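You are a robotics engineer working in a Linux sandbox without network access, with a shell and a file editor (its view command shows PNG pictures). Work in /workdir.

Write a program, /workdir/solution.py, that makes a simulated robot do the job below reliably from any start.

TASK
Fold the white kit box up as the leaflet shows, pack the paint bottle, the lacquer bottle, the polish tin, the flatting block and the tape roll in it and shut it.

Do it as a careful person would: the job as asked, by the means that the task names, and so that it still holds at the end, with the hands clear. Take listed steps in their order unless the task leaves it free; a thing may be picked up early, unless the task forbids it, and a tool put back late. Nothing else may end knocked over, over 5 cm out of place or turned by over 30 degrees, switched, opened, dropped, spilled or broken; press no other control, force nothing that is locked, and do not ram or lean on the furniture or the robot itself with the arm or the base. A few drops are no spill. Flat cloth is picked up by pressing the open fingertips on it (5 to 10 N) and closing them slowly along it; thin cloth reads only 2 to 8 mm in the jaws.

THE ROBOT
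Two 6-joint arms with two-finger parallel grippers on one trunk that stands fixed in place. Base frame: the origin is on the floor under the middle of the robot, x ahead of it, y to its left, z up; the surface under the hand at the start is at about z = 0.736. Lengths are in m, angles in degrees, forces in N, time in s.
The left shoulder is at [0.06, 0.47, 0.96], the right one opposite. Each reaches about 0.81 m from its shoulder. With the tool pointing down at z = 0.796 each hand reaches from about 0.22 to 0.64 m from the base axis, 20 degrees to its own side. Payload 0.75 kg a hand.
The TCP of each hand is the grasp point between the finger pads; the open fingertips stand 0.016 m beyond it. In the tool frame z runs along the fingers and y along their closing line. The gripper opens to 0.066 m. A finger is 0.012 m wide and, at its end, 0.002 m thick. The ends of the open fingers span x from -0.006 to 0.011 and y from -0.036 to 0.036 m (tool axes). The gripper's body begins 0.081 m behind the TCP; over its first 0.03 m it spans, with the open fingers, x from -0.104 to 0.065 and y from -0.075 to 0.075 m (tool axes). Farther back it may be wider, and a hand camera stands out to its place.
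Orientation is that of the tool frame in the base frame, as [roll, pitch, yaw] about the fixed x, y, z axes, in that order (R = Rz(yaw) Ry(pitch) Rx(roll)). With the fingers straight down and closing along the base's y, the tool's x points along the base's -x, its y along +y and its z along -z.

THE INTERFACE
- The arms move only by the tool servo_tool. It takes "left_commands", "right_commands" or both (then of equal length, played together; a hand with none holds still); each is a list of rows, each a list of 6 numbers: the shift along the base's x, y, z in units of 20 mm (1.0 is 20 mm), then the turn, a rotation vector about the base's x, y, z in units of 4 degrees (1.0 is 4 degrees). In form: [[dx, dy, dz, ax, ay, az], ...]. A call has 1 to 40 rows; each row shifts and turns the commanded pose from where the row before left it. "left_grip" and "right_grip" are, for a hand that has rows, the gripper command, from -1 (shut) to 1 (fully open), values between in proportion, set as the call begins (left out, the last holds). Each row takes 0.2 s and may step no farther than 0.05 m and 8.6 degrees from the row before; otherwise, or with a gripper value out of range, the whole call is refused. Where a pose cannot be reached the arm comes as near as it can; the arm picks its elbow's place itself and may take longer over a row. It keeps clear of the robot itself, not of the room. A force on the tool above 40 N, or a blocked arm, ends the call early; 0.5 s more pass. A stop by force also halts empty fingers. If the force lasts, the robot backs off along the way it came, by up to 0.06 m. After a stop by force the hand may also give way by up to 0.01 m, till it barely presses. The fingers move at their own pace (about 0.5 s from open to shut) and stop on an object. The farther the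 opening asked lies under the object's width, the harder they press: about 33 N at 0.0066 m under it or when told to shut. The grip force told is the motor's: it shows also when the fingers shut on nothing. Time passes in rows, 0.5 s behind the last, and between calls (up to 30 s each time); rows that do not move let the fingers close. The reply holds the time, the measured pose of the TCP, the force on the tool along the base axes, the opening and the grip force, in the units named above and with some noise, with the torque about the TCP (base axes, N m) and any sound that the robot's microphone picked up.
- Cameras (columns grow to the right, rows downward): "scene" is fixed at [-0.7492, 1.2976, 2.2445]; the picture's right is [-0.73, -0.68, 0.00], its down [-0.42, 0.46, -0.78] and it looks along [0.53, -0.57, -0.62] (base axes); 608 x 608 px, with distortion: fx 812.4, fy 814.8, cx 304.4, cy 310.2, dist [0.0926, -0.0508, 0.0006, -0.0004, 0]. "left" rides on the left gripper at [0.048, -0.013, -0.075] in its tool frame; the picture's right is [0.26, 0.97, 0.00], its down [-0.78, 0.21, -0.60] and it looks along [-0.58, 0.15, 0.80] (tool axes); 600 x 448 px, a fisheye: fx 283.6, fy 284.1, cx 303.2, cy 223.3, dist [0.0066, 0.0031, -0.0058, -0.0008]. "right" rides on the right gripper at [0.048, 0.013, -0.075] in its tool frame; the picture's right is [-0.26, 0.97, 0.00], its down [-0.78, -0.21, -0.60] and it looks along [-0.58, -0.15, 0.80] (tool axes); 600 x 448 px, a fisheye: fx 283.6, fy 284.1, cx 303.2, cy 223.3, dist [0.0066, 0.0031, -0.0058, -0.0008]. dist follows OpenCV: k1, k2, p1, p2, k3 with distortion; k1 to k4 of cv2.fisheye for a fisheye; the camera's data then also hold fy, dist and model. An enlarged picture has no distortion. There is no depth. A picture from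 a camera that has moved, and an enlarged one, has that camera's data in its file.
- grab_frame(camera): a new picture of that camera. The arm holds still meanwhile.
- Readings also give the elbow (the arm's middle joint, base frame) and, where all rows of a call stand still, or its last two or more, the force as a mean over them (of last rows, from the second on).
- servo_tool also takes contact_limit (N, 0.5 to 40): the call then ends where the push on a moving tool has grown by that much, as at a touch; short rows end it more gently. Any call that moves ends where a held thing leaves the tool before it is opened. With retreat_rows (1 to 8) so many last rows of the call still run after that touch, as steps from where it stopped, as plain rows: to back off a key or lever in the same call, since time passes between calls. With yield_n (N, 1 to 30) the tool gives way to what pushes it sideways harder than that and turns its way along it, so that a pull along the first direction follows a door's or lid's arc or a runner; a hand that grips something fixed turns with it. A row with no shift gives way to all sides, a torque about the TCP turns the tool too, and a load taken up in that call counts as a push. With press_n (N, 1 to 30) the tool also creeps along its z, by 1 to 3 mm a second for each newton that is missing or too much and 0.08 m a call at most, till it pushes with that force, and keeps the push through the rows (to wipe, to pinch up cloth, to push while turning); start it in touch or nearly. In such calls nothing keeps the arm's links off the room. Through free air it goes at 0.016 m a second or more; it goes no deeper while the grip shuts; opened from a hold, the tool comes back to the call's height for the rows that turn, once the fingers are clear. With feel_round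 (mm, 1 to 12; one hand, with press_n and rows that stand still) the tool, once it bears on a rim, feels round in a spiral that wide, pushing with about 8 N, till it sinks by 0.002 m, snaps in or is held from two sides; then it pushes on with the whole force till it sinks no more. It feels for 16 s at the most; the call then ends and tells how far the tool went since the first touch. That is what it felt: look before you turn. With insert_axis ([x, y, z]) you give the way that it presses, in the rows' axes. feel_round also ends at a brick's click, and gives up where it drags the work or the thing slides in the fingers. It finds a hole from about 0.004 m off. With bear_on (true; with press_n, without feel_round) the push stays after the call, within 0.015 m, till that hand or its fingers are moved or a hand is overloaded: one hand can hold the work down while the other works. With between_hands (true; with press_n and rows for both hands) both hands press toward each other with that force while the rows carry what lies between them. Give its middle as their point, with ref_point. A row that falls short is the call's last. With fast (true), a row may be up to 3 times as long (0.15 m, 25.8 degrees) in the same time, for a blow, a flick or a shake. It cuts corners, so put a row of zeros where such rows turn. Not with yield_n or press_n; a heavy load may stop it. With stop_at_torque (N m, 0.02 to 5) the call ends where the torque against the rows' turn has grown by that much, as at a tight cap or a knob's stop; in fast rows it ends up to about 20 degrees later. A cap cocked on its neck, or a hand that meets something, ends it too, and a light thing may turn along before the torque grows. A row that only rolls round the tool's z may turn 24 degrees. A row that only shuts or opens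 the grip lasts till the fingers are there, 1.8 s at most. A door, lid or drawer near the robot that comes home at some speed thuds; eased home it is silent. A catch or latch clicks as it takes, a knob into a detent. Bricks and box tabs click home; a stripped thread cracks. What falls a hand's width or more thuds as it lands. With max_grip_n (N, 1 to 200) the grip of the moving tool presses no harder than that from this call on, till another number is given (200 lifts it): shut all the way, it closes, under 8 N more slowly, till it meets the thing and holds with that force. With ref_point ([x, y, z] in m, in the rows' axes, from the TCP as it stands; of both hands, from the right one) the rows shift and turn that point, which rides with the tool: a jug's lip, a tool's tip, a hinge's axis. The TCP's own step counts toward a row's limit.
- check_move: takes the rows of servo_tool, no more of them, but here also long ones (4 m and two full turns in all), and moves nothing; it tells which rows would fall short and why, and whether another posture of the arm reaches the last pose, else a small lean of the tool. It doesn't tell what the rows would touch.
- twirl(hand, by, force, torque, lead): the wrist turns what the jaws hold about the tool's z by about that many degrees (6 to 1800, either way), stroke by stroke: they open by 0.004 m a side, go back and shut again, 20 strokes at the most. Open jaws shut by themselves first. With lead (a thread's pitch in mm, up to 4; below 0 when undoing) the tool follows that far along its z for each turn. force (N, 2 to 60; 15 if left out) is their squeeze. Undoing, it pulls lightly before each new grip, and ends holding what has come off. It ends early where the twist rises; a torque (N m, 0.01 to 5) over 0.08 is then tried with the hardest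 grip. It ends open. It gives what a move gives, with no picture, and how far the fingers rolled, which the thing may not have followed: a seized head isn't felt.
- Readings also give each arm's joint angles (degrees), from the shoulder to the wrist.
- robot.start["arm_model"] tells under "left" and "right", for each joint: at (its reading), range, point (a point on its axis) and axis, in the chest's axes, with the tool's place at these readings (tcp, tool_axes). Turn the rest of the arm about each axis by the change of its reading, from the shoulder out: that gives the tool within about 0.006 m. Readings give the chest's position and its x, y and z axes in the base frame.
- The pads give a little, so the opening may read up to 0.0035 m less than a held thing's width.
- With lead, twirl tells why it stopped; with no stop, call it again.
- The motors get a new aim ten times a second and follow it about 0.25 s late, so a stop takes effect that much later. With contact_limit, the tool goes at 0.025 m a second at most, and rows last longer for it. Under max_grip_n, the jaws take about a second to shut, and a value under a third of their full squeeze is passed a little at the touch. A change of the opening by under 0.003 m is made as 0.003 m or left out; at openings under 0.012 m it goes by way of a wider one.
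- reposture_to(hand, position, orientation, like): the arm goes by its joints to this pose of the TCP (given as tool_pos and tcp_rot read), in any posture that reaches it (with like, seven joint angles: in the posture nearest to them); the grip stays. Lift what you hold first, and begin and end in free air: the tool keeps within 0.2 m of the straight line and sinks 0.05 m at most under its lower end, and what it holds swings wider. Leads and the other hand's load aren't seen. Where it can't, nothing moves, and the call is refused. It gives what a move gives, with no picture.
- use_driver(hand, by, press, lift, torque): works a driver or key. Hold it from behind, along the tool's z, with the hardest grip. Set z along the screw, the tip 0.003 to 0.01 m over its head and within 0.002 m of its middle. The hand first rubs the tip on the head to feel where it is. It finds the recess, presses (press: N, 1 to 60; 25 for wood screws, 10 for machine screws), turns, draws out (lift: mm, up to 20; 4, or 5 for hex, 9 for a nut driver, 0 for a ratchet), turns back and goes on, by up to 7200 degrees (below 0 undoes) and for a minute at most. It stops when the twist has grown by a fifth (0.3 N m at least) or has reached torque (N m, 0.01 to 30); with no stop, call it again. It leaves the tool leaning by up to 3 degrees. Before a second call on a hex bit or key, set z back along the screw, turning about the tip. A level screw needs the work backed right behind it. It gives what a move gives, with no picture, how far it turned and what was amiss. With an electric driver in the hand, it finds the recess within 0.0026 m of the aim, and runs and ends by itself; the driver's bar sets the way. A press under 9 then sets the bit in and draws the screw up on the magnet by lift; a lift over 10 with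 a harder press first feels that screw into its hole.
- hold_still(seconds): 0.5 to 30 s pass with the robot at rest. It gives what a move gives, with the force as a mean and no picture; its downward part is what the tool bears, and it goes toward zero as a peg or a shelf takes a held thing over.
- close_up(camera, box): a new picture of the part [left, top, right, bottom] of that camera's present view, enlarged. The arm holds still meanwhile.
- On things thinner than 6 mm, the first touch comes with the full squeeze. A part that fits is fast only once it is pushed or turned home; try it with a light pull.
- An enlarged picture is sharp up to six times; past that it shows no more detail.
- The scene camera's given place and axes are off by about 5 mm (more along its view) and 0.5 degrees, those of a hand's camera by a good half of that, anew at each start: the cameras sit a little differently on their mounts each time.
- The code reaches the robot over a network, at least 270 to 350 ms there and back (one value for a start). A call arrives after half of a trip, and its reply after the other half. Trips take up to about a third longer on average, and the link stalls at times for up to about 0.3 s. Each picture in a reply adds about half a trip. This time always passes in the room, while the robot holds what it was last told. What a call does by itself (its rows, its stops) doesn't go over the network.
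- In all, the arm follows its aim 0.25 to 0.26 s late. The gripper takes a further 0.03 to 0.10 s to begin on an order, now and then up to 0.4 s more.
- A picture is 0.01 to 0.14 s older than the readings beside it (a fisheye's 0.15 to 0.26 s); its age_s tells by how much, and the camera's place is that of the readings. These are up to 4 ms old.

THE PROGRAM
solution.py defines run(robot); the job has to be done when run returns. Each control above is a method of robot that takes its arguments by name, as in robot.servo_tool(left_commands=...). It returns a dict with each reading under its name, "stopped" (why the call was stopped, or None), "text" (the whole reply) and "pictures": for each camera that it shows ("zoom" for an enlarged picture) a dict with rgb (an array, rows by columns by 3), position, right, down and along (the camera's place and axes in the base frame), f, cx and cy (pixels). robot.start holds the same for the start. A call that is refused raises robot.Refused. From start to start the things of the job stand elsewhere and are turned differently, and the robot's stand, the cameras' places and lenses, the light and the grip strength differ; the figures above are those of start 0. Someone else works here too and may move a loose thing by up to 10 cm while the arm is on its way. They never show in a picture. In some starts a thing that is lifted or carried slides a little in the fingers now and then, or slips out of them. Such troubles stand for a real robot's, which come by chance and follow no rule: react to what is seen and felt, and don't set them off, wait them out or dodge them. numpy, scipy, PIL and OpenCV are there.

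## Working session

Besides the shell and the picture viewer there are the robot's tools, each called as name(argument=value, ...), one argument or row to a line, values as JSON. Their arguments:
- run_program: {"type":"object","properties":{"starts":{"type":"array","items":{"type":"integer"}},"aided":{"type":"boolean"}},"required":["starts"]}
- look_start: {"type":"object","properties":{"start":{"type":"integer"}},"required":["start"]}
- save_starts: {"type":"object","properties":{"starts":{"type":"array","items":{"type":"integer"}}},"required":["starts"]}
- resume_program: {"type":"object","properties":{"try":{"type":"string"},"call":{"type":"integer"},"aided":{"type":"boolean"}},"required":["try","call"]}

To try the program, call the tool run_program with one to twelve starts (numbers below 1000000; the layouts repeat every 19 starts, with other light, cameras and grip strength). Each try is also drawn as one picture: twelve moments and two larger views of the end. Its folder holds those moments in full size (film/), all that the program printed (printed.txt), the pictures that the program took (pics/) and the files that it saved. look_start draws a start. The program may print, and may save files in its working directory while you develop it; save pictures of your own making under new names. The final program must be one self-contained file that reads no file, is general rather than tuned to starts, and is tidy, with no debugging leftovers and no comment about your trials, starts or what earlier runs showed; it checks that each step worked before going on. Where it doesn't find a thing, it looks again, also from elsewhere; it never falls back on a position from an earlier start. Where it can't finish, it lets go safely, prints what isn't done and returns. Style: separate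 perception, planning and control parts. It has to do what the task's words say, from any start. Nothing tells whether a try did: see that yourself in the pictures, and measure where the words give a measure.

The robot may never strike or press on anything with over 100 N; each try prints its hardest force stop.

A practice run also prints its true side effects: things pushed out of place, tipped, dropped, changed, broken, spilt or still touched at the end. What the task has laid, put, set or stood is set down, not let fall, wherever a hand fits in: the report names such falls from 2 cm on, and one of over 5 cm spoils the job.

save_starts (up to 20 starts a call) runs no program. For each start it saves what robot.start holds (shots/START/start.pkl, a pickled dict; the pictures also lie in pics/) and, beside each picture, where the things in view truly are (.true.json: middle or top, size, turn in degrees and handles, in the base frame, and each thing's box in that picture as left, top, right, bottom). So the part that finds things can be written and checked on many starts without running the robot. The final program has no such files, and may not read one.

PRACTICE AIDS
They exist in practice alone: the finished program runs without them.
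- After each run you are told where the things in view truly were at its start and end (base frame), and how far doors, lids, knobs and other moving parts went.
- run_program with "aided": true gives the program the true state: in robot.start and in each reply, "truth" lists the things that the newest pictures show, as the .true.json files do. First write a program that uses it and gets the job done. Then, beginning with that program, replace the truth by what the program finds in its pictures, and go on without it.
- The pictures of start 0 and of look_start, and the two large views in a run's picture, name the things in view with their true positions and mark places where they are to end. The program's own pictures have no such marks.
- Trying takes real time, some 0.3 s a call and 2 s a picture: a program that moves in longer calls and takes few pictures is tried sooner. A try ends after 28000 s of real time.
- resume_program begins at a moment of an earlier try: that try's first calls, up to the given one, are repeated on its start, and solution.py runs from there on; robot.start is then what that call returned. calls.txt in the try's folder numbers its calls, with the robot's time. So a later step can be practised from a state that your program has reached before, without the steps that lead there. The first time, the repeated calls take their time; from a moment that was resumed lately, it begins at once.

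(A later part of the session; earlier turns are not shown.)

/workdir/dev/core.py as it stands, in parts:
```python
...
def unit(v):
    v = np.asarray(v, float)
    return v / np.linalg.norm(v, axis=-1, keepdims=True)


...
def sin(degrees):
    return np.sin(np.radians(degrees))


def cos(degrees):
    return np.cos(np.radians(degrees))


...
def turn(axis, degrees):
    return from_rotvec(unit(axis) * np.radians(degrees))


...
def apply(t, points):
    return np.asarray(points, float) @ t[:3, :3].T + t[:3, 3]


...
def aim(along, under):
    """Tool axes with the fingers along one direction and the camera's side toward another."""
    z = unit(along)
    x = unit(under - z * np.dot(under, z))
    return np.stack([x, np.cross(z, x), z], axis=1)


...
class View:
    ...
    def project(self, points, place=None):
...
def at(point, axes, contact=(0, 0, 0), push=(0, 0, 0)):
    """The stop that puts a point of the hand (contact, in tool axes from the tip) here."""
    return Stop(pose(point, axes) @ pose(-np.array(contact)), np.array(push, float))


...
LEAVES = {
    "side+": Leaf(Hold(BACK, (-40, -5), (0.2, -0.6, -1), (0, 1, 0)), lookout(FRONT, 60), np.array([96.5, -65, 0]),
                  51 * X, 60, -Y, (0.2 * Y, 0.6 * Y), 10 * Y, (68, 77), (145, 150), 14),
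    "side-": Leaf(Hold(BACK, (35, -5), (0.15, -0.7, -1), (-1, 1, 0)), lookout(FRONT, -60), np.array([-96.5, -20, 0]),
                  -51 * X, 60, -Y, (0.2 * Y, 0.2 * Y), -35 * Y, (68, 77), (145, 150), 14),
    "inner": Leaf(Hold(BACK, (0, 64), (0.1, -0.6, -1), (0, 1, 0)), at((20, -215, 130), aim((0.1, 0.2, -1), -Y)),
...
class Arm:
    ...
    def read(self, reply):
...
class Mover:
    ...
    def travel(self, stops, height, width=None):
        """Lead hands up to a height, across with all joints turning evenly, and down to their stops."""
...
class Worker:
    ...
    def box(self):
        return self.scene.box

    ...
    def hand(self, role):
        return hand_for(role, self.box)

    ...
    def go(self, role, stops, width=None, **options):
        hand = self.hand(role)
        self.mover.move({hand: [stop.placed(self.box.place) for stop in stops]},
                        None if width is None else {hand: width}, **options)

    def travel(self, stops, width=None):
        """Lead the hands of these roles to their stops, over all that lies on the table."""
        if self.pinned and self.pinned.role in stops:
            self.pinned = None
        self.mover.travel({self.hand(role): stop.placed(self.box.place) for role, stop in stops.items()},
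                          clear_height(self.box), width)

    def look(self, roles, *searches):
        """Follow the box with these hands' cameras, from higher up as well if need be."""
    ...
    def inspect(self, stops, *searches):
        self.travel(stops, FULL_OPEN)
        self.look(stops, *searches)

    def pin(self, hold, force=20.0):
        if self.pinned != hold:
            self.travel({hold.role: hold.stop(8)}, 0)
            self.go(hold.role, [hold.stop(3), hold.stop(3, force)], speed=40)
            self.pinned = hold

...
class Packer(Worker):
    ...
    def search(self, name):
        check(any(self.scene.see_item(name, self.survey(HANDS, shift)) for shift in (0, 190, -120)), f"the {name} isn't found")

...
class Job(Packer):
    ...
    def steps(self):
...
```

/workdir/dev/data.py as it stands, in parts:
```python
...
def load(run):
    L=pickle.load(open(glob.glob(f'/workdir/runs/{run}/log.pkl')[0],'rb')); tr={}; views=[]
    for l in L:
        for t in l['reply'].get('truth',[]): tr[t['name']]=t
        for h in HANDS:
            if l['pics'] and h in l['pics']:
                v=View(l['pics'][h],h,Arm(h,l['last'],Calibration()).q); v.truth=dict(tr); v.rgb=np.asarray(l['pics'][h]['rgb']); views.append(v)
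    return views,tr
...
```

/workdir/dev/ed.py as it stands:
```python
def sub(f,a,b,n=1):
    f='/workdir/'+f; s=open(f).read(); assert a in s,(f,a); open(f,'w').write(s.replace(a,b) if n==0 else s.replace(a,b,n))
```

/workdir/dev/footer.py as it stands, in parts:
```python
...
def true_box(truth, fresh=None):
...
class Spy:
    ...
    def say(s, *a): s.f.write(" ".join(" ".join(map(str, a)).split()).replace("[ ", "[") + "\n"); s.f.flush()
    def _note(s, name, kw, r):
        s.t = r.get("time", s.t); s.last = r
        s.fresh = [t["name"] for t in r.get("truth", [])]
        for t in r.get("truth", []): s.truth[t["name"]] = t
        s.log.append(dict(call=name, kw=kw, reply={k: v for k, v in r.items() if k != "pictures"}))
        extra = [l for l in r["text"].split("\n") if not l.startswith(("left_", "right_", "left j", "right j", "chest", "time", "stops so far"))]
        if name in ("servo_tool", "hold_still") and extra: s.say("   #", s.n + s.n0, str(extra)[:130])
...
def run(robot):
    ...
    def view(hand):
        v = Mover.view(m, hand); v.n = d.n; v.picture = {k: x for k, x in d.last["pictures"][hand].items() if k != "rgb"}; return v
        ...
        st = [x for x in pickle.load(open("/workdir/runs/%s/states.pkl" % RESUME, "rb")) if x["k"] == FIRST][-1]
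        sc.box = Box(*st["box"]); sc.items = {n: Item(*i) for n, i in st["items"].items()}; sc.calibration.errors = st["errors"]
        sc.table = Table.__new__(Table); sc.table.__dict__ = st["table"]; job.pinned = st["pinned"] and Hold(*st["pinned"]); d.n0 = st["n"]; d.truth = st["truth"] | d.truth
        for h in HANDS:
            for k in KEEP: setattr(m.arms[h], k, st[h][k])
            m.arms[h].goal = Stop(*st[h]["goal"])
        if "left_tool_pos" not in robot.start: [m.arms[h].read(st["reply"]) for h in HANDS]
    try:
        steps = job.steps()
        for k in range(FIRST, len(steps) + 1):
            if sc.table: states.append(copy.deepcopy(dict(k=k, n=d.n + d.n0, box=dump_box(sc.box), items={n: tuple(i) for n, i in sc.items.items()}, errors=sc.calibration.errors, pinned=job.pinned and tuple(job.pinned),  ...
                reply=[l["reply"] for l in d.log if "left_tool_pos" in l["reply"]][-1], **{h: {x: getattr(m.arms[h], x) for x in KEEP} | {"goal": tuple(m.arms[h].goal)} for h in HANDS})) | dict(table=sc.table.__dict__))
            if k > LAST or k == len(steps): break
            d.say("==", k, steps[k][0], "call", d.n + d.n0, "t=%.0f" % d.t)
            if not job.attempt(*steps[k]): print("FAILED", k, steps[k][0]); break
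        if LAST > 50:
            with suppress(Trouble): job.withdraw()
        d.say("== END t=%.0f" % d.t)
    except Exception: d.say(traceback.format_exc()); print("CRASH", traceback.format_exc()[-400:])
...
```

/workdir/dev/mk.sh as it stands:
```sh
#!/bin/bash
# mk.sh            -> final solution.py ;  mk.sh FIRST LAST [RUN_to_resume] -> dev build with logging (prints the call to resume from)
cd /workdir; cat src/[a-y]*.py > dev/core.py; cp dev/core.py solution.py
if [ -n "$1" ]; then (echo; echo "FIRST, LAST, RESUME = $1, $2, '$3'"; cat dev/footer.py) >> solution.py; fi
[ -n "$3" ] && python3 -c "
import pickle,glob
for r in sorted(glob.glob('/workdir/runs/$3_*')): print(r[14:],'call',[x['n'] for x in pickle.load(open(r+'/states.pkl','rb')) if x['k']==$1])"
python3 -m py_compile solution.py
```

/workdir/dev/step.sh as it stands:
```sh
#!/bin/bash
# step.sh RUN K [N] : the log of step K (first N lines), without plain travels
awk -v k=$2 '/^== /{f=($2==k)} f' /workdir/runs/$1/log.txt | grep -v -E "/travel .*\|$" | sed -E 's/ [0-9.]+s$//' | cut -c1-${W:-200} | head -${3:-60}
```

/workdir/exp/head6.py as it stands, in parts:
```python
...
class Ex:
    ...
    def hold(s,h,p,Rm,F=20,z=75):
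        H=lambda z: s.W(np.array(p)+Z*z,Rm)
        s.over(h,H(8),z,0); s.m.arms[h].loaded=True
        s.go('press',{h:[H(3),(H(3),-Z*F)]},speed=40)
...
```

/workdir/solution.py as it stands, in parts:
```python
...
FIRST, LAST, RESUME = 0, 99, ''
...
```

run_program(
  starts=[0,1,3,7,8,15],
  aided=true,
)

```text
start 0: the program ran to its end; ended at 866 s after 371 calls; force stops 1, the hardest at 40 N; side effects: none; picture: runs/067_start0/film.png
truly, at the start (base frame, m): white kit box middle [0.404, -0.024, 0.738], turned -7.0 degrees; paint bottle middle [0.253, -0.343, 0.747], turned 104.0 degrees; white kit box inside top [0.404, -0.022, 0.739], turned -7.0 degrees; lacquer bottle middle [0.412, -0.33, 0.747], turned -64.0 degrees; polish tin middle [0.555, -0.292, 0.746], turned 45.0 degrees; flatting block middle [0.302, 0.375, 0.746], turned -122.0 degrees; tape roll middle [0.514, 0.416, 0.745], turned -108.0 degrees; white kit box inner wall middle [0.383, -0.192, 0.738], turned to -0.0 degrees (shut 90.0, open 0.0); white kit box wall top middle [0.387, -0.164, 0.738], turned to -0.0 degrees (shut 90.0, open 0.0); white kit box front wall middle [0.39, -0.135, 0.738], turned to -0.0 degrees (shut 90.0, open 0.0); white kit box left front ear middle [0.269, -0.12, 0.738], turned to -0.0 degrees (shut 90.0, open 0.0); white kit box right front ear middle [0.511, -0.15, 0.738], turned to -0.0 degrees (shut 90.0, open 0.0); white kit box left back ear middle [0.297, 0.102, 0.738], turned to 0.0 degrees (shut 90.0, open 0.0); white kit box back wall middle [0.418, 0.088, 0.738], turned to -0.0 degrees (shut 90.0, open 0.0); white kit box left side middle [0.283, -0.009, 0.738], turned to 0.0 degrees (shut 90.0, open 0.0); white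 kit box left lid wing middle [0.321, 0.211, 0.738], turned to 0.0 degrees (shut 90.0, open 0.0)
truly, at the end (base frame, m): white kit box middle [0.407, -0.137, 0.738], turned -5.0 degrees; paint bottle middle [0.253, -0.343, 0.747], turned 104.0 degrees; white kit box inside top [0.407, -0.136, 0.739], turned -5.0 degrees; lacquer bottle middle [0.407, -0.361, 0.747], turned -65.0 degrees; polish tin middle [0.555, -0.292, 0.746], turned 45.0 degrees; flatting block middle [0.302, 0.375, 0.746], turned -122.0 degrees; tape roll middle [0.514, 0.416, 0.745], turned -108.0 degrees; white kit box wall top middle [0.399, -0.22, 0.79], turned to 77.4 degrees (shut 90.0, open 0.0); white kit box front wall middle [0.399, -0.224, 0.764], turned to 89.6 degrees (shut 90.0, open 0.0); white kit box inner wall middle [0.4, -0.217, 0.765], turned to 101.6 degrees (shut 90.0, open 0.0); white kit box lid flap middle [0.435, 0.183, 0.738], turned to 0.0 degrees (shut 90.0, open 0.0); white kit box left side middle [0.31, -0.129, 0.764], turned to 88.8 degrees (shut 90.0, open 0.0); white kit box right side middle [0.503, -0.146, 0.764], turned to 88.8 degrees (shut 90.0, open 0.0); white kit box left lid wing middle [0.315, 0.094, 0.738], turned to 0.1 degrees (shut 90.0, open 0.0); white kit box lid middle [0.426, 0.081, 0.738], turned to 0.0 degrees (shut 90.0, open 0.0); white kit box left back ear middle [0.346, -0.047, 0.764], turned to 87.9 degrees (shut 90.0, open 0.0)
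truly, parts that move: white kit box inner wall turns from 90 (shut) to 0 (open) degrees: -0 at the start, -0 to 124.2 on the way, 101.6 at the end; white kit box wall top turns from 90 (shut) to 0 (open) degrees: -0 at the start, -0 to 80.9 on the way, 77.4 at the end; white kit box front wall turns from 90 (shut) to 0 (open) degrees: -0 at the start, -0 to 92.2 on the way, 89.6 at the end; white kit box left front ear turns from 90 (shut) to 0 (open) degrees: -0 at the start, -9.4 to 151.8 on the way, 89.6 at the end; white kit box right front ear turns from 90 (shut) to 0 (open) degrees: -0 at the start, -4.9 to 148.3 on the way, 89.6 at the end; white kit box left back ear turns from 90 (shut) to 0 (open) degrees: 0 at the start, -0.5 to 147.2 on the way, 87.9 at the end; white kit box back wall turns from 90 (shut) to 0 (open) degrees: -0 at the start, -0.1 to -0 on the way, -0 at the end; white kit box left side turns from 90 (shut) to 0 (open) degrees: 0 at the start, 0 to 139.1 on the way, 88.8 at the end
lock the front wall: stopped in row 3 (right hand): the force on the tool passed its limit at 40 N (the readings are from after the stop); the commanded pose is now the measured one
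fold wing-: the finger slips off the edge
fold wing-: the finger slips off the edge
fold wing-: the finger slips off the edge
fold wing-: the finger slips off the edge
FAILED 12 fold wing-

start 1: the program ran to its end; ended at 810 s after 334 calls; force stops 0; side effects: none; picture: runs/067_start1/film.png
truly, at the start (base frame, m): white kit box middle [0.43, -0.096, 0.747], turned 14.0 degrees; paint bottle middle [0.547, -0.428, 0.757], turned 160.0 degrees; white kit box inside top [0.43, -0.095, 0.749], turned 14.0 degrees; lacquer bottle middle [0.48, -0.359, 0.757], turned 2.0 degrees; polish tin middle [0.674, -0.299, 0.756], turned 50.0 degrees; flatting block middle [0.308, 0.335, 0.756], turned 126.0 degrees; tape roll middle [0.427, 0.452, 0.755], turned 109.0 degrees; white kit box left front ear middle [0.338, -0.234, 0.747], turned to -0.0 degrees (shut 90.0, open 0.0); white kit box inner wall middle [0.47, -0.261, 0.747], turned to -0.0 degrees (shut 90.0, open 0.0); white kit box wall top middle [0.463, -0.233, 0.747], turned to -0.0 degrees (shut 90.0, open 0.0); white kit box front wall middle [0.456, -0.205, 0.747], turned to -0.0 degrees (shut 90.0, open 0.0); white kit box lid middle [0.378, 0.117, 0.747], turned to 0.0 degrees (shut 90.0, open 0.0); white kit box left lid wing middle [0.269, 0.094, 0.747], turned to 0.0 degrees (shut 90.0, open 0.0); white kit box lid flap middle [0.354, 0.216, 0.747], turned to 0.0 degrees (shut 90.0, open 0.0); white kit box back wall middle [0.403, 0.013, 0.747], turned to -0.0 degrees (shut 90.0, open 0.0); white kit box left side middle [0.311, -0.125, 0.747], turned to 0.0 degrees (shut 90.0, open 0.0)
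truly, at the end (base frame, m): white kit box middle [0.392, -0.123, 0.747], turned -1.0 degrees; paint bottle middle [0.547, -0.428, 0.757], turned 160.0 degrees; white kit box inside top [0.392, -0.121, 0.749], turned -1.0 degrees; lacquer bottle middle [0.48, -0.359, 0.757], turned 2.0 degrees; polish tin middle [0.674, -0.299, 0.756], turned 50.0 degrees; flatting block middle [0.308, 0.335, 0.756], turned 126.0 degrees; tape roll middle [0.427, 0.452, 0.755], turned 109.0 degrees; white kit box wall top middle [0.391, -0.206, 0.799], turned to 77.4 degrees (shut 90.0, open 0.0); white kit box front wall middle [0.391, -0.21, 0.773], turned to 89.6 degrees (shut 90.0, open 0.0); white kit box inner wall middle [0.391, -0.203, 0.774], turned to 101.6 degrees (shut 90.0, open 0.0); white kit box lid flap middle [0.396, 0.199, 0.747], turned to 0.1 degrees (shut 90.0, open 0.0); white kit box left side middle [0.295, -0.122, 0.773], turned to 88.8 degrees (shut 90.0, open 0.0); white kit box right side middle [0.489, -0.124, 0.773], turned to 88.8 degrees (shut 90.0, open 0.0); white kit box lid middle [0.395, 0.096, 0.747], turned to 0.0 degrees (shut 90.0, open 0.0); white kit box left lid wing middle [0.283, 0.101, 0.748], turned to 1.4 degrees (shut 90.0, open 0.0); white kit box right lid wing middle [0.484, 0.099, 0.767], turned to 98.4 degrees (shut 90.0, open 0.0)
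truly, parts that move: white kit box left front ear turns from 90 (shut) to 0 (open) degrees: -0 at the start, -12.7 to 150.5 on the way, 89.6 at the end; white kit box inner wall turns from 90 (shut) to 0 (open) degrees: -0 at the start, -0 to 123.2 on the way, 101.6 at the end; white kit box wall top turns from 90 (shut) to 0 (open) degrees: -0 at the start, -0 to 81 on the way, 77.4 at the end; white kit box front wall turns from 90 (shut) to 0 (open) degrees: -0 at the start, -0 to 91.5 on the way, 89.6 at the end; white kit box lid turns from 90 (shut) to 0 (open) degrees: 0 at the start, 0 to 0.3 on the way, 0 at the end; white kit box left lid wing turns from 90 (shut) to 0 (open) degrees: 0 at the start, 0 to 1.4 on the way, 1.4 at the end; white kit box lid flap turns from 90 (shut) to 0 (open) degrees: 0 at the start, 0 to 0.1 on the way, 0.1 at the end; white kit box back wall turns from 90 (shut) to 0 (open) degrees: -0 at the start, -0.2 to 0.1 on the way, -0.1 at the end
fold wing-: the finger slips off the edge
fold wing-: the finger slips off the edge
fold wing-: the finger slips off the edge
fold wing-: the finger slips off the edge
FAILED 12 fold wing-

start 3: the program ran to its end; ended at 765 s after 334 calls; force stops 3, the hardest at 40 N; side effects: none; picture: runs/067_start3/film.png
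truly, at the start (base frame, m): white kit box middle [0.446, 0.1, 0.742], turned -4.0 degrees; paint bottle middle [0.381, -0.228, 0.751], turned 158.0 degrees; white kit box inside top [0.446, 0.102, 0.743], turned -4.0 degrees; lacquer bottle middle [0.485, -0.271, 0.751], turned 11.0 degrees; polish tin middle [0.605, -0.165, 0.75], turned -48.0 degrees; flatting block middle [0.305, 0.55, 0.75], turned -27.0 degrees; tape roll middle [0.417, 0.528, 0.749], turned -5.0 degrees; white kit box left back ear middle [0.331, 0.219, 0.742], turned to 0.0 degrees (shut 90.0, open 0.0); white kit box back wall middle [0.453, 0.212, 0.742], turned to -0.0 degrees (shut 90.0, open 0.0); white kit box left side middle [0.324, 0.108, 0.742], turned to 0.0 degrees (shut 90.0, open 0.0); white kit box left lid wing middle [0.348, 0.329, 0.742], turned to 0.0 degrees (shut 90.0, open 0.0); white kit box lid middle [0.459, 0.319, 0.742], turned to 0.0 degrees (shut 90.0, open 0.0); white kit box right back ear middle [0.574, 0.204, 0.742], turned to 0.0 degrees (shut 90.0, open 0.0); white kit box left front ear middle [0.317, -0.005, 0.742], turned to -0.0 degrees (shut 90.0, open 0.0); white kit box right lid wing middle [0.571, 0.315, 0.742], turned to 0.0 degrees (shut 90.0, open 0.0); white kit box lid flap middle [0.466, 0.421, 0.742], turned to 0.0 degrees (shut 90.0, open 0.0)
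truly, at the end (base frame, m): white kit box middle [0.42, -0.035, 0.742], turned 1.0 degrees; paint bottle middle [0.378, -0.36, 0.751], turned 158.0 degrees; white kit box inside top [0.42, -0.033, 0.743], turned 1.0 degrees; lacquer bottle middle [0.546, -0.307, 0.751], turned 11.0 degrees; polish tin middle [0.598, -0.388, 0.75], turned -49.0 degrees; flatting block middle [0.305, 0.55, 0.75], turned -27.0 degrees; tape roll middle [0.417, 0.528, 0.749], turned -5.0 degrees; white kit box lid flap middle [0.413, 0.287, 0.742], turned to 0.2 degrees (shut 90.0, open 0.0); white kit box wall top middle [0.423, -0.153, 0.785], turned to 38.8 degrees (shut 90.0, open 0.0); white kit box left lid wing middle [0.304, 0.185, 0.742], turned to 0.1 degrees (shut 90.0, open 0.0); white kit box lid middle [0.415, 0.184, 0.742], turned to -0.0 degrees (shut 90.0, open 0.0); white kit box inner wall middle [0.422, -0.13, 0.799], turned to 65.4 degrees (shut 90.0, open 0.0); white kit box front wall middle [0.422, -0.137, 0.762], turned to 51.6 degrees (shut 90.0, open 0.0); white kit box left front ear middle [0.352, -0.121, 0.77], turned to 87.7 degrees (shut 90.0, open 0.0); white kit box right lid wing middle [0.527, 0.19, 0.742], turned to 0.1 degrees (shut 90.0, open 0.0); white kit box right front ear middle [0.494, -0.117, 0.771], turned to 89.0 degrees (shut 90.0, open 0.0)
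truly, parts that move: white kit box left back ear turns from 90 (shut) to 0 (open) degrees: 0 at the start, -0.5 to 147.7 on the way, 87.2 at the end; white kit box back wall turns from 90 (shut) to 0 (open) degrees: -0 at the start, -0 to 0.1 on the way, -0 at the end; white kit box left side turns from 90 (shut) to 0 (open) degrees: 0 at the start, 0 to 139.8 on the way, 83.7 at the end; white kit box left lid wing turns from 90 (shut) to 0 (open) degrees: 0 at the start, 0 to 0.1 on the way, 0.1 at the end; white kit box lid turns from 90 (shut) to 0 (open) degrees: 0 at the start, 0 to 0 on the way, -0 at the end; white kit box right back ear turns from 90 (shut) to 0 (open) degrees: 0 at the start, -1.3 to 149.5 on the way, 88.7 at the end; white kit box left front ear turns from 90 (shut) to 0 (open) degrees: -0 at the start, -10.9 to 148.1 on the way, 87.7 at the end; white kit box right lid wing turns from 90 (shut) to 0 (open) degrees: 0 at the start, 0 to 0.1 on the way, 0.1 at the end
lock the front wall: the tabs aren't home
lock the front wall: stopped in row 3 (right hand): the force on the tool passed its limit at 40 N (the readings are from after the stop); the commanded pose is now the measured one
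lock the front wall: stopped in row 3 (right hand): the force on the tool passed its limit at 40 N (the readings are from after the stop); the commanded pose is now the measured one
lock the front wall: stopped in row 2 (right hand): the force on the tool passed its limit at 40 N (the readings are from after the stop); the commanded pose is now the measured one
FAILED 9 lock the front wall

start 7: the program ran to its end; ended at 401 s after 190 calls; force stops 0; side effects: none; picture: runs/067_start7/film.png
truly, at the start (base frame, m): white kit box middle [0.4, 0.053, 0.735], turned -173.0 degrees; paint bottle middle [0.38, -0.348, 0.745], turned 126.0 degrees; white kit box inside top [0.401, 0.051, 0.737], turned -173.0 degrees; lacquer bottle middle [0.334, -0.531, 0.745], turned -17.0 degrees; polish tin middle [0.258, -0.351, 0.744], turned -64.0 degrees; flatting block middle [0.512, 0.312, 0.744], turned 119.0 degrees; tape roll middle [0.389, 0.318, 0.743], turned 57.0 degrees; white kit box lid flap middle [0.439, -0.266, 0.735], turned to 0.0 degrees (shut 90.0, open 0.0); white kit box lid middle [0.427, -0.164, 0.735], turned to 0.0 degrees (shut 90.0, open 0.0); white kit box right side middle [0.279, 0.038, 0.735], turned to 0.0 degrees (shut 90.0, open 0.0); white kit box right lid wing middle [0.316, -0.181, 0.735], turned to 0.0 degrees (shut 90.0, open 0.0); white kit box front wall middle [0.387, 0.165, 0.735], turned to -0.0 degrees (shut 90.0, open 0.0); white kit box back wall middle [0.414, -0.058, 0.735], turned to -0.0 degrees (shut 90.0, open 0.0); white kit box right front ear middle [0.266, 0.15, 0.735], turned to -0.0 degrees (shut 90.0, open 0.0); white kit box right back ear middle [0.293, -0.073, 0.735], turned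 to 0.0 degrees (shut 90.0, open 0.0); white kit box wall top middle [0.383, 0.193, 0.735], turned to -0.0 degrees (shut 90.0, open 0.0)
truly, at the end (base frame, m): white kit box middle [0.404, 0.052, 0.735], turned -174.0 degrees; paint bottle middle [0.38, -0.348, 0.745], turned 126.0 degrees; white kit box inside top [0.404, 0.051, 0.737], turned -174.0 degrees; lacquer bottle middle [0.334, -0.531, 0.745], turned -17.0 degrees; polish tin middle [0.258, -0.351, 0.744], turned -64.0 degrees; flatting block middle [0.512, 0.312, 0.744], turned 119.0 degrees; tape roll middle [0.4, 0.362, 0.743], turned 56.0 degrees; white kit box lid flap middle [0.435, -0.268, 0.735], turned to 0.0 degrees (shut 90.0, open 0.0); white kit box inner wall middle [0.387, 0.221, 0.735], turned to -0.0 degrees (shut 90.0, open 0.0); white kit box wall top middle [0.39, 0.193, 0.735], turned to 0.1 degrees (shut 90.0, open 0.0); white kit box right lid wing middle [0.314, -0.18, 0.735], turned to 0.0 degrees (shut 90.0, open 0.0); white kit box front wall middle [0.393, 0.164, 0.735], turned to 0.0 degrees (shut 90.0, open 0.0); white kit box lid middle [0.425, -0.166, 0.735], turned to -0.0 degrees (shut 90.0, open 0.0); white kit box right front ear middle [0.271, 0.152, 0.735], turned to 0.0 degrees (shut 90.0, open 0.0); white kit box left front ear middle [0.514, 0.176, 0.735], turned to 0.0 degrees (shut 90.0, open 0.0); white kit box left lid wing middle [0.537, -0.158, 0.735], turned to 0.0 degrees (shut 90.0, open 0.0)
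truly, parts that move: white kit box lid flap turns from 90 (shut) to 0 (open) degrees: 0 at the start, 0 to 0 on the way, 0 at the end; white kit box lid turns from 90 (shut) to 0 (open) degrees: 0 at the start, 0 to 0 on the way, -0 at the end; white kit box right side turns from 90 (shut) to 0 (open) degrees: 0 at the start, 0 to 0 on the way, 0 at the end; white kit box right lid wing turns from 90 (shut) to 0 (open) degrees: 0 at the start, 0 to 0 on the way, 0 at the end; white kit box front wall turns from 90 (shut) to 0 (open) degrees: -0 at the start, -0 to -0 on the way, 0 at the end; white kit box back wall turns from 90 (shut) to 0 (open) degrees: -0 at the start, -0 to -0 on the way, 0 at the end; white kit box right front ear turns from 90 (shut) to 0 (open) degrees: -0 at the start, -0 to -0 on the way, 0 at the end; white kit box right back ear turns from 90 (shut) to 0 (open) degrees: 0 at the start, 0 to 0 on the way, 0 at the end
fold side+: the finger slips off the edge
fold side+: the finger slips off the edge
fold side+: the finger slips off the edge
fold side+: the finger slips off the edge
FAILED 3 fold side+

start 8: the program ran to its end; ended at 851 s after 361 calls; force stops 0; side effects: none; picture: runs/067_start8/film.png
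truly, at the start (base frame, m): white kit box middle [0.488, -0.014, 0.734], turned 179.0 degrees; paint bottle middle [0.297, -0.326, 0.743], turned 13.0 degrees; white kit box inside top [0.488, -0.016, 0.735], turned 179.0 degrees; lacquer bottle middle [0.553, -0.424, 0.743], turned 93.0 degrees; polish tin middle [0.366, -0.42, 0.742], turned 127.0 degrees; flatting block middle [0.403, 0.297, 0.742], turned -30.0 degrees; tape roll middle [0.574, 0.3, 0.741], turned -81.0 degrees; white kit box right lid wing middle [0.372, -0.234, 0.734], turned to 0.0 degrees (shut 90.0, open 0.0); white kit box lid middle [0.484, -0.233, 0.734], turned to 0.0 degrees (shut 90.0, open 0.0); white kit box lid flap middle [0.482, -0.336, 0.734], turned to 0.0 degrees (shut 90.0, open 0.0); white kit box back wall middle [0.486, -0.126, 0.734], turned to -0.0 degrees (shut 90.0, open 0.0); white kit box right back ear middle [0.364, -0.123, 0.734], turned to 0.0 degrees (shut 90.0, open 0.0); white kit box right front ear middle [0.368, 0.101, 0.734], turned to -0.0 degrees (shut 90.0, open 0.0); white kit box left lid wing middle [0.595, -0.239, 0.734], turned to 0.0 degrees (shut 90.0, open 0.0); white kit box right side middle [0.366, -0.011, 0.734], turned to 0.0 degrees (shut 90.0, open 0.0); white kit box front wall middle [0.49, 0.098, 0.734], turned to -0.0 degrees (shut 90.0, open 0.0)
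truly, at the end (base frame, m): white kit box middle [0.391, 0.121, 0.734], turned -179.0 degrees; paint bottle middle [0.297, -0.326, 0.743], turned 13.0 degrees; white kit box inside top [0.391, 0.119, 0.735], turned -179.0 degrees; lacquer bottle middle [0.553, -0.424, 0.743], turned 93.0 degrees; polish tin middle [0.366, -0.42, 0.742], turned 127.0 degrees; flatting block middle [0.407, 0.359, 0.742], turned -30.0 degrees; tape roll middle [0.574, 0.3, 0.741], turned -81.0 degrees; white kit box wall top middle [0.389, 0.204, 0.786], turned to 77.9 degrees (shut 90.0, open 0.0); white kit box front wall middle [0.389, 0.208, 0.759], turned to 89.6 degrees (shut 90.0, open 0.0); white kit box right front ear middle [0.322, 0.203, 0.76], turned to 89.6 degrees (shut 90.0, open 0.0); white kit box inner wall middle [0.389, 0.201, 0.761], turned to 101.1 degrees (shut 90.0, open 0.0); white kit box left front ear middle [0.457, 0.205, 0.76], turned to 89.6 degrees (shut 90.0, open 0.0); white kit box lid flap middle [0.395, -0.201, 0.734], turned to 0.1 degrees (shut 90.0, open 0.0); white kit box right side middle [0.294, 0.119, 0.759], turned to 88.8 degrees (shut 90.0, open 0.0); white kit box left side middle [0.488, 0.122, 0.759], turned to 88.8 degrees (shut 90.0, open 0.0); white kit box lid middle [0.394, -0.098, 0.734], turned to 0.0 degrees (shut 90.0, open 0.0)
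truly, parts that move: white kit box right lid wing turns from 90 (shut) to 0 (open) degrees: 0 at the start, 0 to 1.4 on the way, 0.5 at the end; white kit box lid turns from 90 (shut) to 0 (open) degrees: 0 at the start, 0 to 0.1 on the way, 0 at the end; white kit box lid flap turns from 90 (shut) to 0 (open) degrees: 0 at the start, 0 to 0.1 on the way, 0.1 at the end; white kit box back wall turns from 90 (shut) to 0 (open) degrees: -0 at the start, -0.1 to -0 on the way, -0 at the end; white kit box right back ear turns from 90 (shut) to 0 (open) degrees: 0 at the start, -0.5 to 148 on the way, 88.4 at the end; white kit box right front ear turns from 90 (shut) to 0 (open) degrees: -0 at the start, -14 to 150.3 on the way, 89.6 at the end; white kit box left lid wing turns from 90 (shut) to 0 (open) degrees: 0 at the start, 0 to 160.6 on the way, 95.6 at the end; white kit box right side turns from 90 (shut) to 0 (open) degrees: 0 at the start, 0 to 141.3 on the way, 88.8 at the end
fold wing-: the finger slips off the edge
fold wing-: the finger slips off the edge
fold wing-: the finger slips off the edge
fold wing-: the finger slips off the edge
FAILED 12 fold wing-

start 15: the program ran to its end; ended at 1000 s after 411 calls; force stops 0; side effects: none; picture: runs/067_start15/film.png
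truly, at the start (base frame, m): white kit box middle [0.523, -0.022, 0.751], turned 9.0 degrees; paint bottle middle [0.422, -0.35, 0.761], turned -122.0 degrees; white kit box inside top [0.522, -0.021, 0.753], turned 9.0 degrees; lacquer bottle middle [0.568, -0.415, 0.761], turned 169.0 degrees; polish tin middle [0.625, -0.28, 0.76], turned -45.0 degrees; flatting block middle [0.531, 0.389, 0.76], turned 123.0 degrees; tape roll middle [0.643, 0.414, 0.759], turned 48.0 degrees; white kit box left lid wing middle [0.378, 0.181, 0.751], turned to 0.0 degrees (shut 90.0, open 0.0); white kit box left back ear middle [0.385, 0.07, 0.751], turned to 0.0 degrees (shut 90.0, open 0.0); white kit box lid middle [0.489, 0.195, 0.751], turned to -0.0 degrees (shut 90.0, open 0.0); white kit box inner wall middle [0.548, -0.19, 0.751], turned to -0.0 degrees (shut 90.0, open 0.0); white kit box back wall middle [0.506, 0.089, 0.751], turned to -0.0 degrees (shut 90.0, open 0.0); white kit box left front ear middle [0.419, -0.152, 0.751], turned to -0.0 degrees (shut 90.0, open 0.0); white kit box lid flap middle [0.474, 0.296, 0.751], turned to 0.0 degrees (shut 90.0, open 0.0); white kit box wall top middle [0.544, -0.162, 0.751], turned to -0.0 degrees (shut 90.0, open 0.0); white kit box front wall middle [0.54, -0.133, 0.751], turned to -0.0 degrees (shut 90.0, open 0.0)
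truly, at the end (base frame, m): white kit box middle [0.444, -0.045, 0.751], turned -1.0 degrees; white kit box wall top middle [0.443, -0.128, 0.803], turned to 78.7 degrees (shut 90.0, open 0.0); white kit box front wall middle [0.443, -0.131, 0.777], turned to 89.6 degrees (shut 90.0, open 0.0); white kit box inner wall middle [0.443, -0.124, 0.779], turned to 100.4 degrees (shut 90.0, open 0.0); white kit box lid flap middle [0.443, -0.12, 0.781], turned to 87.3 degrees (shut 90.0, open 0.0); white kit box right front ear middle [0.51, -0.129, 0.777], turned to 89.6 degrees (shut 90.0, open 0.0); white kit box left side middle [0.347, -0.044, 0.777], turned to 89.2 degrees (shut 90.0, open 0.0); white kit box lid middle [0.444, -0.037, 0.802], turned to 92.4 degrees (shut 90.0, open 0.0); white kit box back wall middle [0.445, 0.043, 0.777], turned to 87.5 degrees (shut 90.0, open 0.0); white kit box right lid wing middle [0.535, -0.042, 0.783], turned to 93.4 degrees (shut 90.0, open 0.0); white kit box right side middle [0.541, -0.046, 0.777], turned to 89.2 degrees (shut 90.0, open 0.0)
truly, parts that move: white kit box left lid wing turns from 90 (shut) to 0 (open) degrees: 0 at the start, -1.9 to 159.4 on the way, 94.4 at the end; white kit box left back ear turns from 90 (shut) to 0 (open) degrees: 0 at the start, -4.7 to 147.6 on the way, 89.6 at the end; white kit box lid turns from 90 (shut) to 0 (open) degrees: -0 at the start, -2.5 to 92.4 on the way, 92.4 at the end; white kit box inner wall turns from 90 (shut) to 0 (open) degrees: -0 at the start, -0 to 123 on the way, 100.4 at the end; white kit box back wall turns from 90 (shut) to 0 (open) degrees: -0 at the start, -0.1 to 90.5 on the way, 87.5 at the end; white kit box left front ear turns from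 90 (shut) to 0 (open) degrees: -0 at the start, -16.6 to 149.9 on the way, 89.6 at the end; white kit box lid flap turns from 90 (shut) to 0 (open) degrees: 0 at the start, 0 to 94 on the way, 87.3 at the end; white kit box wall top turns from 90 (shut) to 0 (open) degrees: -0 at the start, -0 to 82.6 on the way, 78.7 at the end
```

```bash
cd /workdir; python3 dev/sum.py 067 | grep -v "slips off"; dev/step.sh 067_start7 3 16;  dev/step.sh 067_start1 12 10; dev/step.sh 067_start0 12 7;  dev/step.sh 067_start8 12 7
```

```text
067_start0 t= 865 pries {'11': 3, '12': 12} | s+=79 s-=80 fe+=89 fe-=91 be+=89 be-=88 | w+=? w-=? flap=? back=? | back=? lid=? flap=? | pinch 3 press 6
  [9] lock the front wall: stopped in row 3 (right hand): the force on the tool passed its limit at 40 N (the readings are from af
  [12] FAILED 12 fold wing-
067_start1 t= 810 pries {'12': 12} | s+=78 s-=80 fe+=89 fe-=90 be+=88 be-=88 | w+=? w-=? flap=? back=? | back=? lid=? flap=? | pinch 3 press 4
  [12] FAILED 12 fold wing-
067_start15 t= 1000 pries {'11': 3, '12': 3} | s+=78 s-=82 fe+=89 fe-=90 be+=88 be-=88 | w+=94 w-=95 flap=52 back=20 | back=87 lid=92 flap=87 | pinch 3 press 4
067_start3 t= 765 pries {'3': 2, '4': 2} | s+=78 s-=80 fe+=89 fe-=88 be+=89 be-=88 | w+=? w-=? flap=? back=? | back=? lid=? flap=? | pinch 18 press 12
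  [9] # 262 ["right hand out of reach, approached as far as the arm can: row 1 (row 1: the arm can't take that pose 
  [9] lock the front wall: the tabs aren't home
  [9] lock the front wall: stopped in row 3 (right hand): the force on the tool passed its limit at 40 N (the readings are from af
  [9] lock the front wall: stopped in row 3 (right hand): the force on the tool passed its limit at 40 N (the readings are from af
  [9] lock the front wall: stopped in row 2 (right hand): the force on the tool passed its limit at 40 N (the readings are from af
  [9] FAILED 9 lock the front wall
067_start7 t= 401 pries {'3': 12} | s+=? s-=? fe+=? fe-=? be+=? be-=? | w+=? w-=? flap=? back=? | back=? lid=? flap=? | pinch 0 press 0
  [3] FAILED 3 fold side+
067_start8 t= 850 pries {'11': 2, '12': 12, '3': 2} | s+=78 s-=81 fe+=89 fe-=90 be+=88 be-=89 | w+=? w-=? flap=? back=? | back=? lid=? flap=? | pinch 1 press 4
  [12] FAILED 12 fold wing-
== 3 fold side+ call 74 t=164
LOOK [76] ok fit [94] [409.1 47. 2.8] d[-0.9 -2. -0.2] s+=-0(0?)
78 pry/pin r[-41 -6 4] e[-1 -1 1] F[6 10 19] w0 |
LOOK [79] ok fit [93] [409.5 47.5 2.7] d[-0.5 -2.5 -0.3] s+=-0(0)
81 fold_leaf/pry l[116 -57 3] e[-1 2 0] F[28 -11 -3] w62 |
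82 fold_leaf/pry l[78 -49 32] e[-17 10 -6] F[13 -10 -5] w60 |
83 fold_leaf/pry l[131 -59 36] e[1 0 2] F[-24 13 2] w60 |
LOOK [86] ok fit [93] [407.7 47.9 3.3] d[-1.3 -2.1 0.3] s+=-1(0)
88 fold_leaf/pry l[116 -58 3] e[-1 1 0] F[30 -12 -3] w62 |
89 fold_leaf/pry l[78 -49 32] e[-17 10 -7] F[19 -13 -5] w60 | box=[408 50 4 0]
90 fold_leaf/pry l[130 -59 35] e[1 0 1] F[-22 14 2] w60 |
LOOK [93] ok fit [93] [407.7 48. 3.5] d[-0.3 -2. -0.5] s+=-0(0)
95 fold_leaf/pry l[116 -57 3] e[-2 2 0] F[19 -4 -3] w62 |
96 fold_leaf/pry l[78 -50 32] e[-17 10 -7] F[20 -13 -5] w60 |
97 fold_leaf/pry l[130 -59 35] e[0 0 0] F[-22 14 2] w60 |
LOOK [100] ok fit [92] [407.3 48.1 3.7] d[-0.7 -1.9 -0.3] s+=-0(0)
== 12 fold wing- call 213 t=539
LOOK [215] ok fit [95] [391. -116.7 0.3] d[-2. 2.3 0.3] w-=0(0)
218 pry/pin r[44 203 4] e[-1 0 1] F[12 18 19] w0 |
LOOK [219] ok fit [94] [391. -116.8 0.3] d[-2. 2.2 0.3] w-=1(0)
221 fold_leaf/pry l[-112 251 0] e[-3 2 -2] F[-19 12 6] w53 |
222 fold_leaf/pry l[-78 246 39] e[11 -3 7] F[-2 0 -8] w50 |
223 fold_leaf/pry l[-120 247 32] e[2 -2 3] F[6 -8 -6] w50 |
LOOK [226] ok fit [93] [390.8 -117. 0.1] d[-2.2 2. 0.1] w-=1(1)
228 fold_leaf/pry l[-112 249 0] e[-3 0 -2] F[-17 9 12] w53 |
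229 fold_leaf/pry l[-79 247 38] e[11 -2 6] F[-1 1 -7] w50 |
== 12 fold wing- call 250 t=604
LOOK [252] ok fit [96] [392.3 -115.8 0.5] d[-0.7 1.2 0.5] w-=1(0)
255 pry/pin r[46 204 4] e[1 1 1] F[11 14 20] w0 |
LOOK [256] ok fit [96] [392.4 -115.6 0.5] d[-0.6 1.4 0.5] w-=2(0)
258 fold_leaf/pry l[-109 250 1] e[1 1 -1] F[-14 10 8] w51 |
259 fold_leaf/pry l[-79 248 36] e[10 -1 4] F[-2 0 -9] w50 | box=[394 -119 0 0]
260 fold_leaf/pry l[-121 249 30] e[0 0 1] F[7 -10 -7] w50 |
== 12 fold wing- call 240 t=584
LOOK [242] ok fit [96] [392.1 115.4 -0.1] d[2.1 -1.6 -0.1] w-=-2(0)
245 pry/pin l[45 204 5] e[0 1 2] F[18 -23 19] w0 |
LOOK [246] ok fit [95] [392. 115.7 -0.1] d[2. -1.3 -0.1] w-=-1(0)
248 fold_leaf/pry r[-110 249 -1] e[0 0 -2] F[-14 -8 6] w51 |
249 fold_leaf/pry r[-78 248 38] e[11 -1 6] F[-3 -2 -7] w50 | box=[392 119 0 0]
250 fold_leaf/pry r[-120 247 30] e[1 -2 1] F[7 9 -6] w50 |
```

```bash
cd /workdir && cat > dev/pries.py <<'E'
import sys,glob,re,pickle,numpy as np
for a in sys.argv[1:]:
  for r in sorted(glob.glob(f'/workdir/runs/{a}*')):
    L=open(r+'/log.txt').read().split('\n'); log=[l for l in pickle.load(open(r+'/log.pkl','rb')) if l['call']!='x']; n0=int(L[0].split('call ')[1].split()[0]) if L[0].startswith('==') else 0
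    out={}; i=0
    while i<len(L):
        l=L[i]
        if l.startswith('=='): k=l.split()[1]
        if re.match(r'\d+ \w+/pry ',l):
            n=int(l.split()[0])-n0; h={'l':'left','r':'right'}[l.split()[2][0]]; rep=log[n]['reply']
            ok=bool(re.search(r'[+mrp-]=\d',L[i+1].split('|')[-1]))
            e=re.search(r'e\[(.*?)\]',l).group(1).split()
            out.setdefault(k,[]).append('%s g%.1f x%s z%s Fz%.0f'%('OK' if ok else '--',rep[h+'_grip_force'],e[0],e[2],rep[h+'_ft_force'][2])); i+=2
        i+=1
    for k,v in out.items(): print(r[14:],k,' | '.join(v[:4]))
E
python3 dev/pries.py 058 063 067
```

```text
058_start1 3 OK g5.6 x-1 z0 Fz-1
058_start1 4 OK g3.0 x2 z-3 Fz8
058_start1 9 OK g2.9 x0 z0 Fz13
058_start6 3 -- g4.2 x-2 z0 Fz-1 | OK g4.2 x-1 z0 Fz-2
058_start6 4 -- g5.5 x2 z0 Fz12 | -- g3.2 x1 z0 Fz11 | OK g4.3 x1 z0 Fz13
058_start6 9 OK g2.2 x-3 z0 Fz10
058_start8 3 OK g4.7 x-2 z0 Fz-0
058_start8 4 OK g2.9 x2 z-3 Fz6
058_start8 9 OK g3.2 x-2 z0 Fz11
063_start6 9 OK g2.7 x-3 z0 Fz13
063_start6 11 OK g5.8 x-1 z0 Fz-2
063_start6 12 OK g4.3 x1 z0 Fz13
063_start6 13 OK g4.4 x-1 z0 Fz10
067_start0 3 OK g5.5 x0 z0 Fz-2
067_start0 4 OK g4.1 x2 z-1 Fz9
067_start0 9 OK g4.1 x-2 z-1 Fz7
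067_start0 11 -- g4.4 x-1 z-1 Fz-3 | -- g6.6 x-1 z-1 Fz-4 | OK g4.9 x0 z-1 Fz-3
067_start0 12 -- g4.3 x1 z-1 Fz8 | -- g4.2 x1 z-1 Fz11 | -- g2.5 x1 z-1 Fz9 | -- g3.7 x1 z-1 Fz9
067_start1 3 OK g4.6 x-1 z0 Fz-0
067_start1 4 OK g3.3 x2 z-2 Fz5
067_start1 9 OK g4.3 x-2 z-1 Fz10
067_start1 11 OK g4.5 x-1 z0 Fz-2
067_start1 12 -- g5.9 x-3 z-2 Fz6 | -- g6.1 x-3 z-2 Fz12 | -- g6.7 x-4 z-2 Fz11 | -- g5.9 x-5 z-2 Fz12
067_start15 3 OK g6.2 x-1 z0 Fz-1
067_start15 4 OK g3.4 x2 z-3 Fz6
067_start15 9 OK g3.4 x-1 z0 Fz11
067_start15 11 -- g4.4 x-1 z0 Fz-3 | OK g4.8 x-1 z-1 Fz-3 | OK g5.7 x-1 z-1 Fz-2
067_start15 12 -- g2.2 x1 z-3 Fz6 | -- g2.7 x1 z-3 Fz8 | OK g1.9 x1 z-2 Fz6
067_start15 13 OK g3.1 x-2 z-1 Fz9
067_start3 3 -- g5.2 x-1 z-1 Fz-1 | OK g4.7 x-2 z-1 Fz-3
067_start3 4 OK g3.0 x2 z-1 Fz8 | OK g2.7 x2 z-1 Fz5
067_start3 9 OK g3.1 x-2 z-1 Fz9
067_start7 3 -- g5.1 x-1 z0 Fz-3 | -- g5.7 x-1 z0 Fz-3 | -- g5.2 x-2 z0 Fz-3 | -- g5.3 x-1 z0 Fz-3
067_start8 3 OK g4.3 x-2 z0 Fz-3 | OK g5.2 x-2 z0 Fz-4
067_start8 4 OK g4.3 x2 z-2 Fz7
067_start8 9 OK g4.3 x-1 z-1 Fz14
067_start8 11 OK g5.3 x-1 z0 Fz-4 | OK g4.5 x0 z0 Fz-2
067_start8 12 -- g4.3 x0 z-2 Fz6 | -- g4.7 x-2 z-2 Fz10 | -- g3.7 x-3 z-3 Fz11 | -- g4.1 x-2 z-2 Fz11
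```

```bash
cd /workdir && PYTHONPATH=dev python3 - <<'E'
from ed import sub
sub('dev/footer.py','''        steps = job.steps()
''','''        steps = job.steps()
        if "experiment" in globals(): steps[FIRST] = ("experiment", lambda: experiment(job, d))
''')
sub('dev/mk.sh','cat dev/footer.py)','cat dev/footer.py $4)')
E
cat > exp/p1.py <<'E'

def zoom(job, d, hand, point, half=50):
    v = job.mover.view(hand); x, y = v.project(apply(job.box.place, point))
    x, y = np.clip(x, half, 600 - half), np.clip(y, half, 448 - half)
    d.close_up(camera=hand, box=[int(x - half), int(y - half * .75), int(x + half), int(y + half * .75)])
def experiment(job, d):
    name = "wing-" if FIRST == 12 else "side+"; leaf = LEAVES[name]; role = 1 - leaf.hold.role; hand = job.hand(role)
    job.inspect({role: leaf.lookout}); job.pin(leaf.hold); job.look([role])
    L, o = np.linalg.norm(leaf.out), unit(leaf.out)
    def stop(lean, roll, out, up, push=(0, 0, 0)):
        axes = turn(np.cross(Z, o), roll) @ aim(lean - Z, leaf.under)
        corner = (-6 * np.sign(axes[2, 0]), np.sign(axes[:, 1] @ o) * leaf.width / 2, 0)
        return at(leaf.hinge + o * out + Z * up, axes, corner, push)
    for k, (lf, roll, fr, down) in enumerate(((1, 5, 8, 5), (1, 11, 8, 5), (0.1, 11, 8, 5), (0.1, 5, 8, 5), (1, 16, 8, 5), (1, 8, 14, 3))):
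        d.say("TRY", lf, roll, fr, down)
        S = partial(stop, leaf.leans[0] * lf, roll); jam = -fr * o
        job.travel({role: S(L + 11, 6)}, leaf.width)
        job.go(role, [S(L + 7, -1.5), S(L + 7, -1.5, -3 * Z), S(L, -1.5, jam - down * Z)], speed=30); d.say("  g", d.last[hand + "_grip_force"])
        if k < 2: zoom(job, d, job.hand(1 - role), leaf.hinge + leaf.out * 0.5); zoom(job, d, hand, leaf.hinge + leaf.out)
        for a in (4, 8):
            push = jam * cos(a) + Z * (2 - 8 * sin(a)) + min(3, 0.2 * a) * (Z * cos(a) - o * sin(a))
            job.go(role, [S(L * cos(a) - 8 * min(1, a / 15) ** 0.5, L * sin(a) - 1.5, push)], speed=30); d.say("  g", d.last[hand + "_grip_force"], "angle", true_box(d.truth)["folds"][name])
        job.go(role, [S(L + 12, L * 0.6)])
        job.inspect({role: leaf.lookout})
E
dev/mk.sh 12 12 067 exp/p1.py
```

```text
067_start0 call [250]
067_start1 call [213]
067_start15 call [227]
067_start3 call []
067_start7 call []
067_start8 call [240]
```

resume_program(
  try="067_start1",
  call=213,
  aided=true,
)

```text
start 1: the program ran to its end; ended at 637 s after 62 calls; force stops 0; side effects: kit box lid is still touched; picture: runs/068_start1/film.png
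truly, at the start (base frame, m): white kit box middle [0.43, -0.096, 0.747], turned 14.0 degrees; paint bottle middle [0.547, -0.428, 0.757], turned 160.0 degrees; white kit box inside top [0.43, -0.095, 0.749], turned 14.0 degrees; lacquer bottle middle [0.48, -0.359, 0.757], turned 2.0 degrees; polish tin middle [0.674, -0.299, 0.756], turned 50.0 degrees; flatting block middle [0.308, 0.335, 0.756], turned 126.0 degrees; tape roll middle [0.427, 0.452, 0.755], turned 109.0 degrees; white kit box left front ear middle [0.338, -0.234, 0.747], turned to -0.0 degrees (shut 90.0, open 0.0); white kit box inner wall middle [0.47, -0.261, 0.747], turned to -0.0 degrees (shut 90.0, open 0.0); white kit box wall top middle [0.463, -0.233, 0.747], turned to -0.0 degrees (shut 90.0, open 0.0); white kit box front wall middle [0.456, -0.205, 0.747], turned to -0.0 degrees (shut 90.0, open 0.0); white kit box lid middle [0.378, 0.117, 0.747], turned to 0.0 degrees (shut 90.0, open 0.0); white kit box left lid wing middle [0.269, 0.094, 0.747], turned to 0.0 degrees (shut 90.0, open 0.0); white kit box lid flap middle [0.354, 0.216, 0.747], turned to 0.0 degrees (shut 90.0, open 0.0); white kit box back wall middle [0.403, 0.013, 0.747], turned to -0.0 degrees (shut 90.0, open 0.0); white kit box left side middle [0.311, -0.125, 0.747], turned to 0.0 degrees (shut 90.0, open 0.0)
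truly, at the end (base frame, m): white kit box middle [0.394, -0.121, 0.747], turned 0.0 degrees; paint bottle middle [0.547, -0.428, 0.757], turned 160.0 degrees; lacquer bottle middle [0.48, -0.359, 0.757], turned 2.0 degrees; polish tin middle [0.674, -0.299, 0.756], turned 50.0 degrees; flatting block middle [0.308, 0.335, 0.756], turned 126.0 degrees; tape roll middle [0.427, 0.452, 0.755], turned 109.0 degrees; white kit box lid middle [0.396, 0.099, 0.747], turned to 0.0 degrees (shut 90.0, open 0.0); white kit box right lid wing middle [0.485, 0.101, 0.767], turned to 98.5 degrees (shut 90.0, open 0.0); white kit box back wall middle [0.395, -0.008, 0.747], turned to -0.0 degrees (shut 90.0, open 0.0); white kit box right back ear middle [0.463, -0.037, 0.773], turned to 87.8 degrees (shut 90.0, open 0.0); white kit box lid flap middle [0.396, 0.201, 0.747], turned to 0.0 degrees (shut 90.0, open 0.0); white kit box left lid wing middle [0.284, 0.103, 0.747], turned to 0.0 degrees (shut 90.0, open 0.0); white kit box left back ear middle [0.326, -0.036, 0.773], turned to 87.3 degrees (shut 90.0, open 0.0); white kit box right side middle [0.491, -0.121, 0.773], turned to 88.8 degrees (shut 90.0, open 0.0); white kit box left side middle [0.297, -0.12, 0.773], turned to 88.8 degrees (shut 90.0, open 0.0); white kit box wall top middle [0.394, -0.204, 0.799], turned to 77.5 degrees (shut 90.0, open 0.0)
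truly, parts that move: white kit box left front ear turns from 90 (shut) to 0 (open) degrees: -0 at the start, -12.7 to 150.5 on the way, 89.6 at the end; white kit box inner wall turns from 90 (shut) to 0 (open) degrees: -0 at the start, -0 to 123.2 on the way, 101.5 at the end; white kit box wall top turns from 90 (shut) to 0 (open) degrees: -0 at the start, -0 to 81 on the way, 77.5 at the end; white kit box front wall turns from 90 (shut) to 0 (open) degrees: -0 at the start, -0 to 91.5 on the way, 89.6 at the end; white kit box lid turns from 90 (shut) to 0 (open) degrees: 0 at the start, 0 to 0.3 on the way, 0 at the end; white kit box left lid wing turns from 90 (shut) to 0 (open) degrees: 0 at the start, 0 to 5.1 on the way, 0 at the end; white kit box lid flap turns from 90 (shut) to 0 (open) degrees: 0 at the start, 0 to 0 on the way, 0 at the end; white kit box back wall turns from 90 (shut) to 0 (open) degrees: -0 at the start, -0.2 to 0.1 on the way, -0 at the end
```

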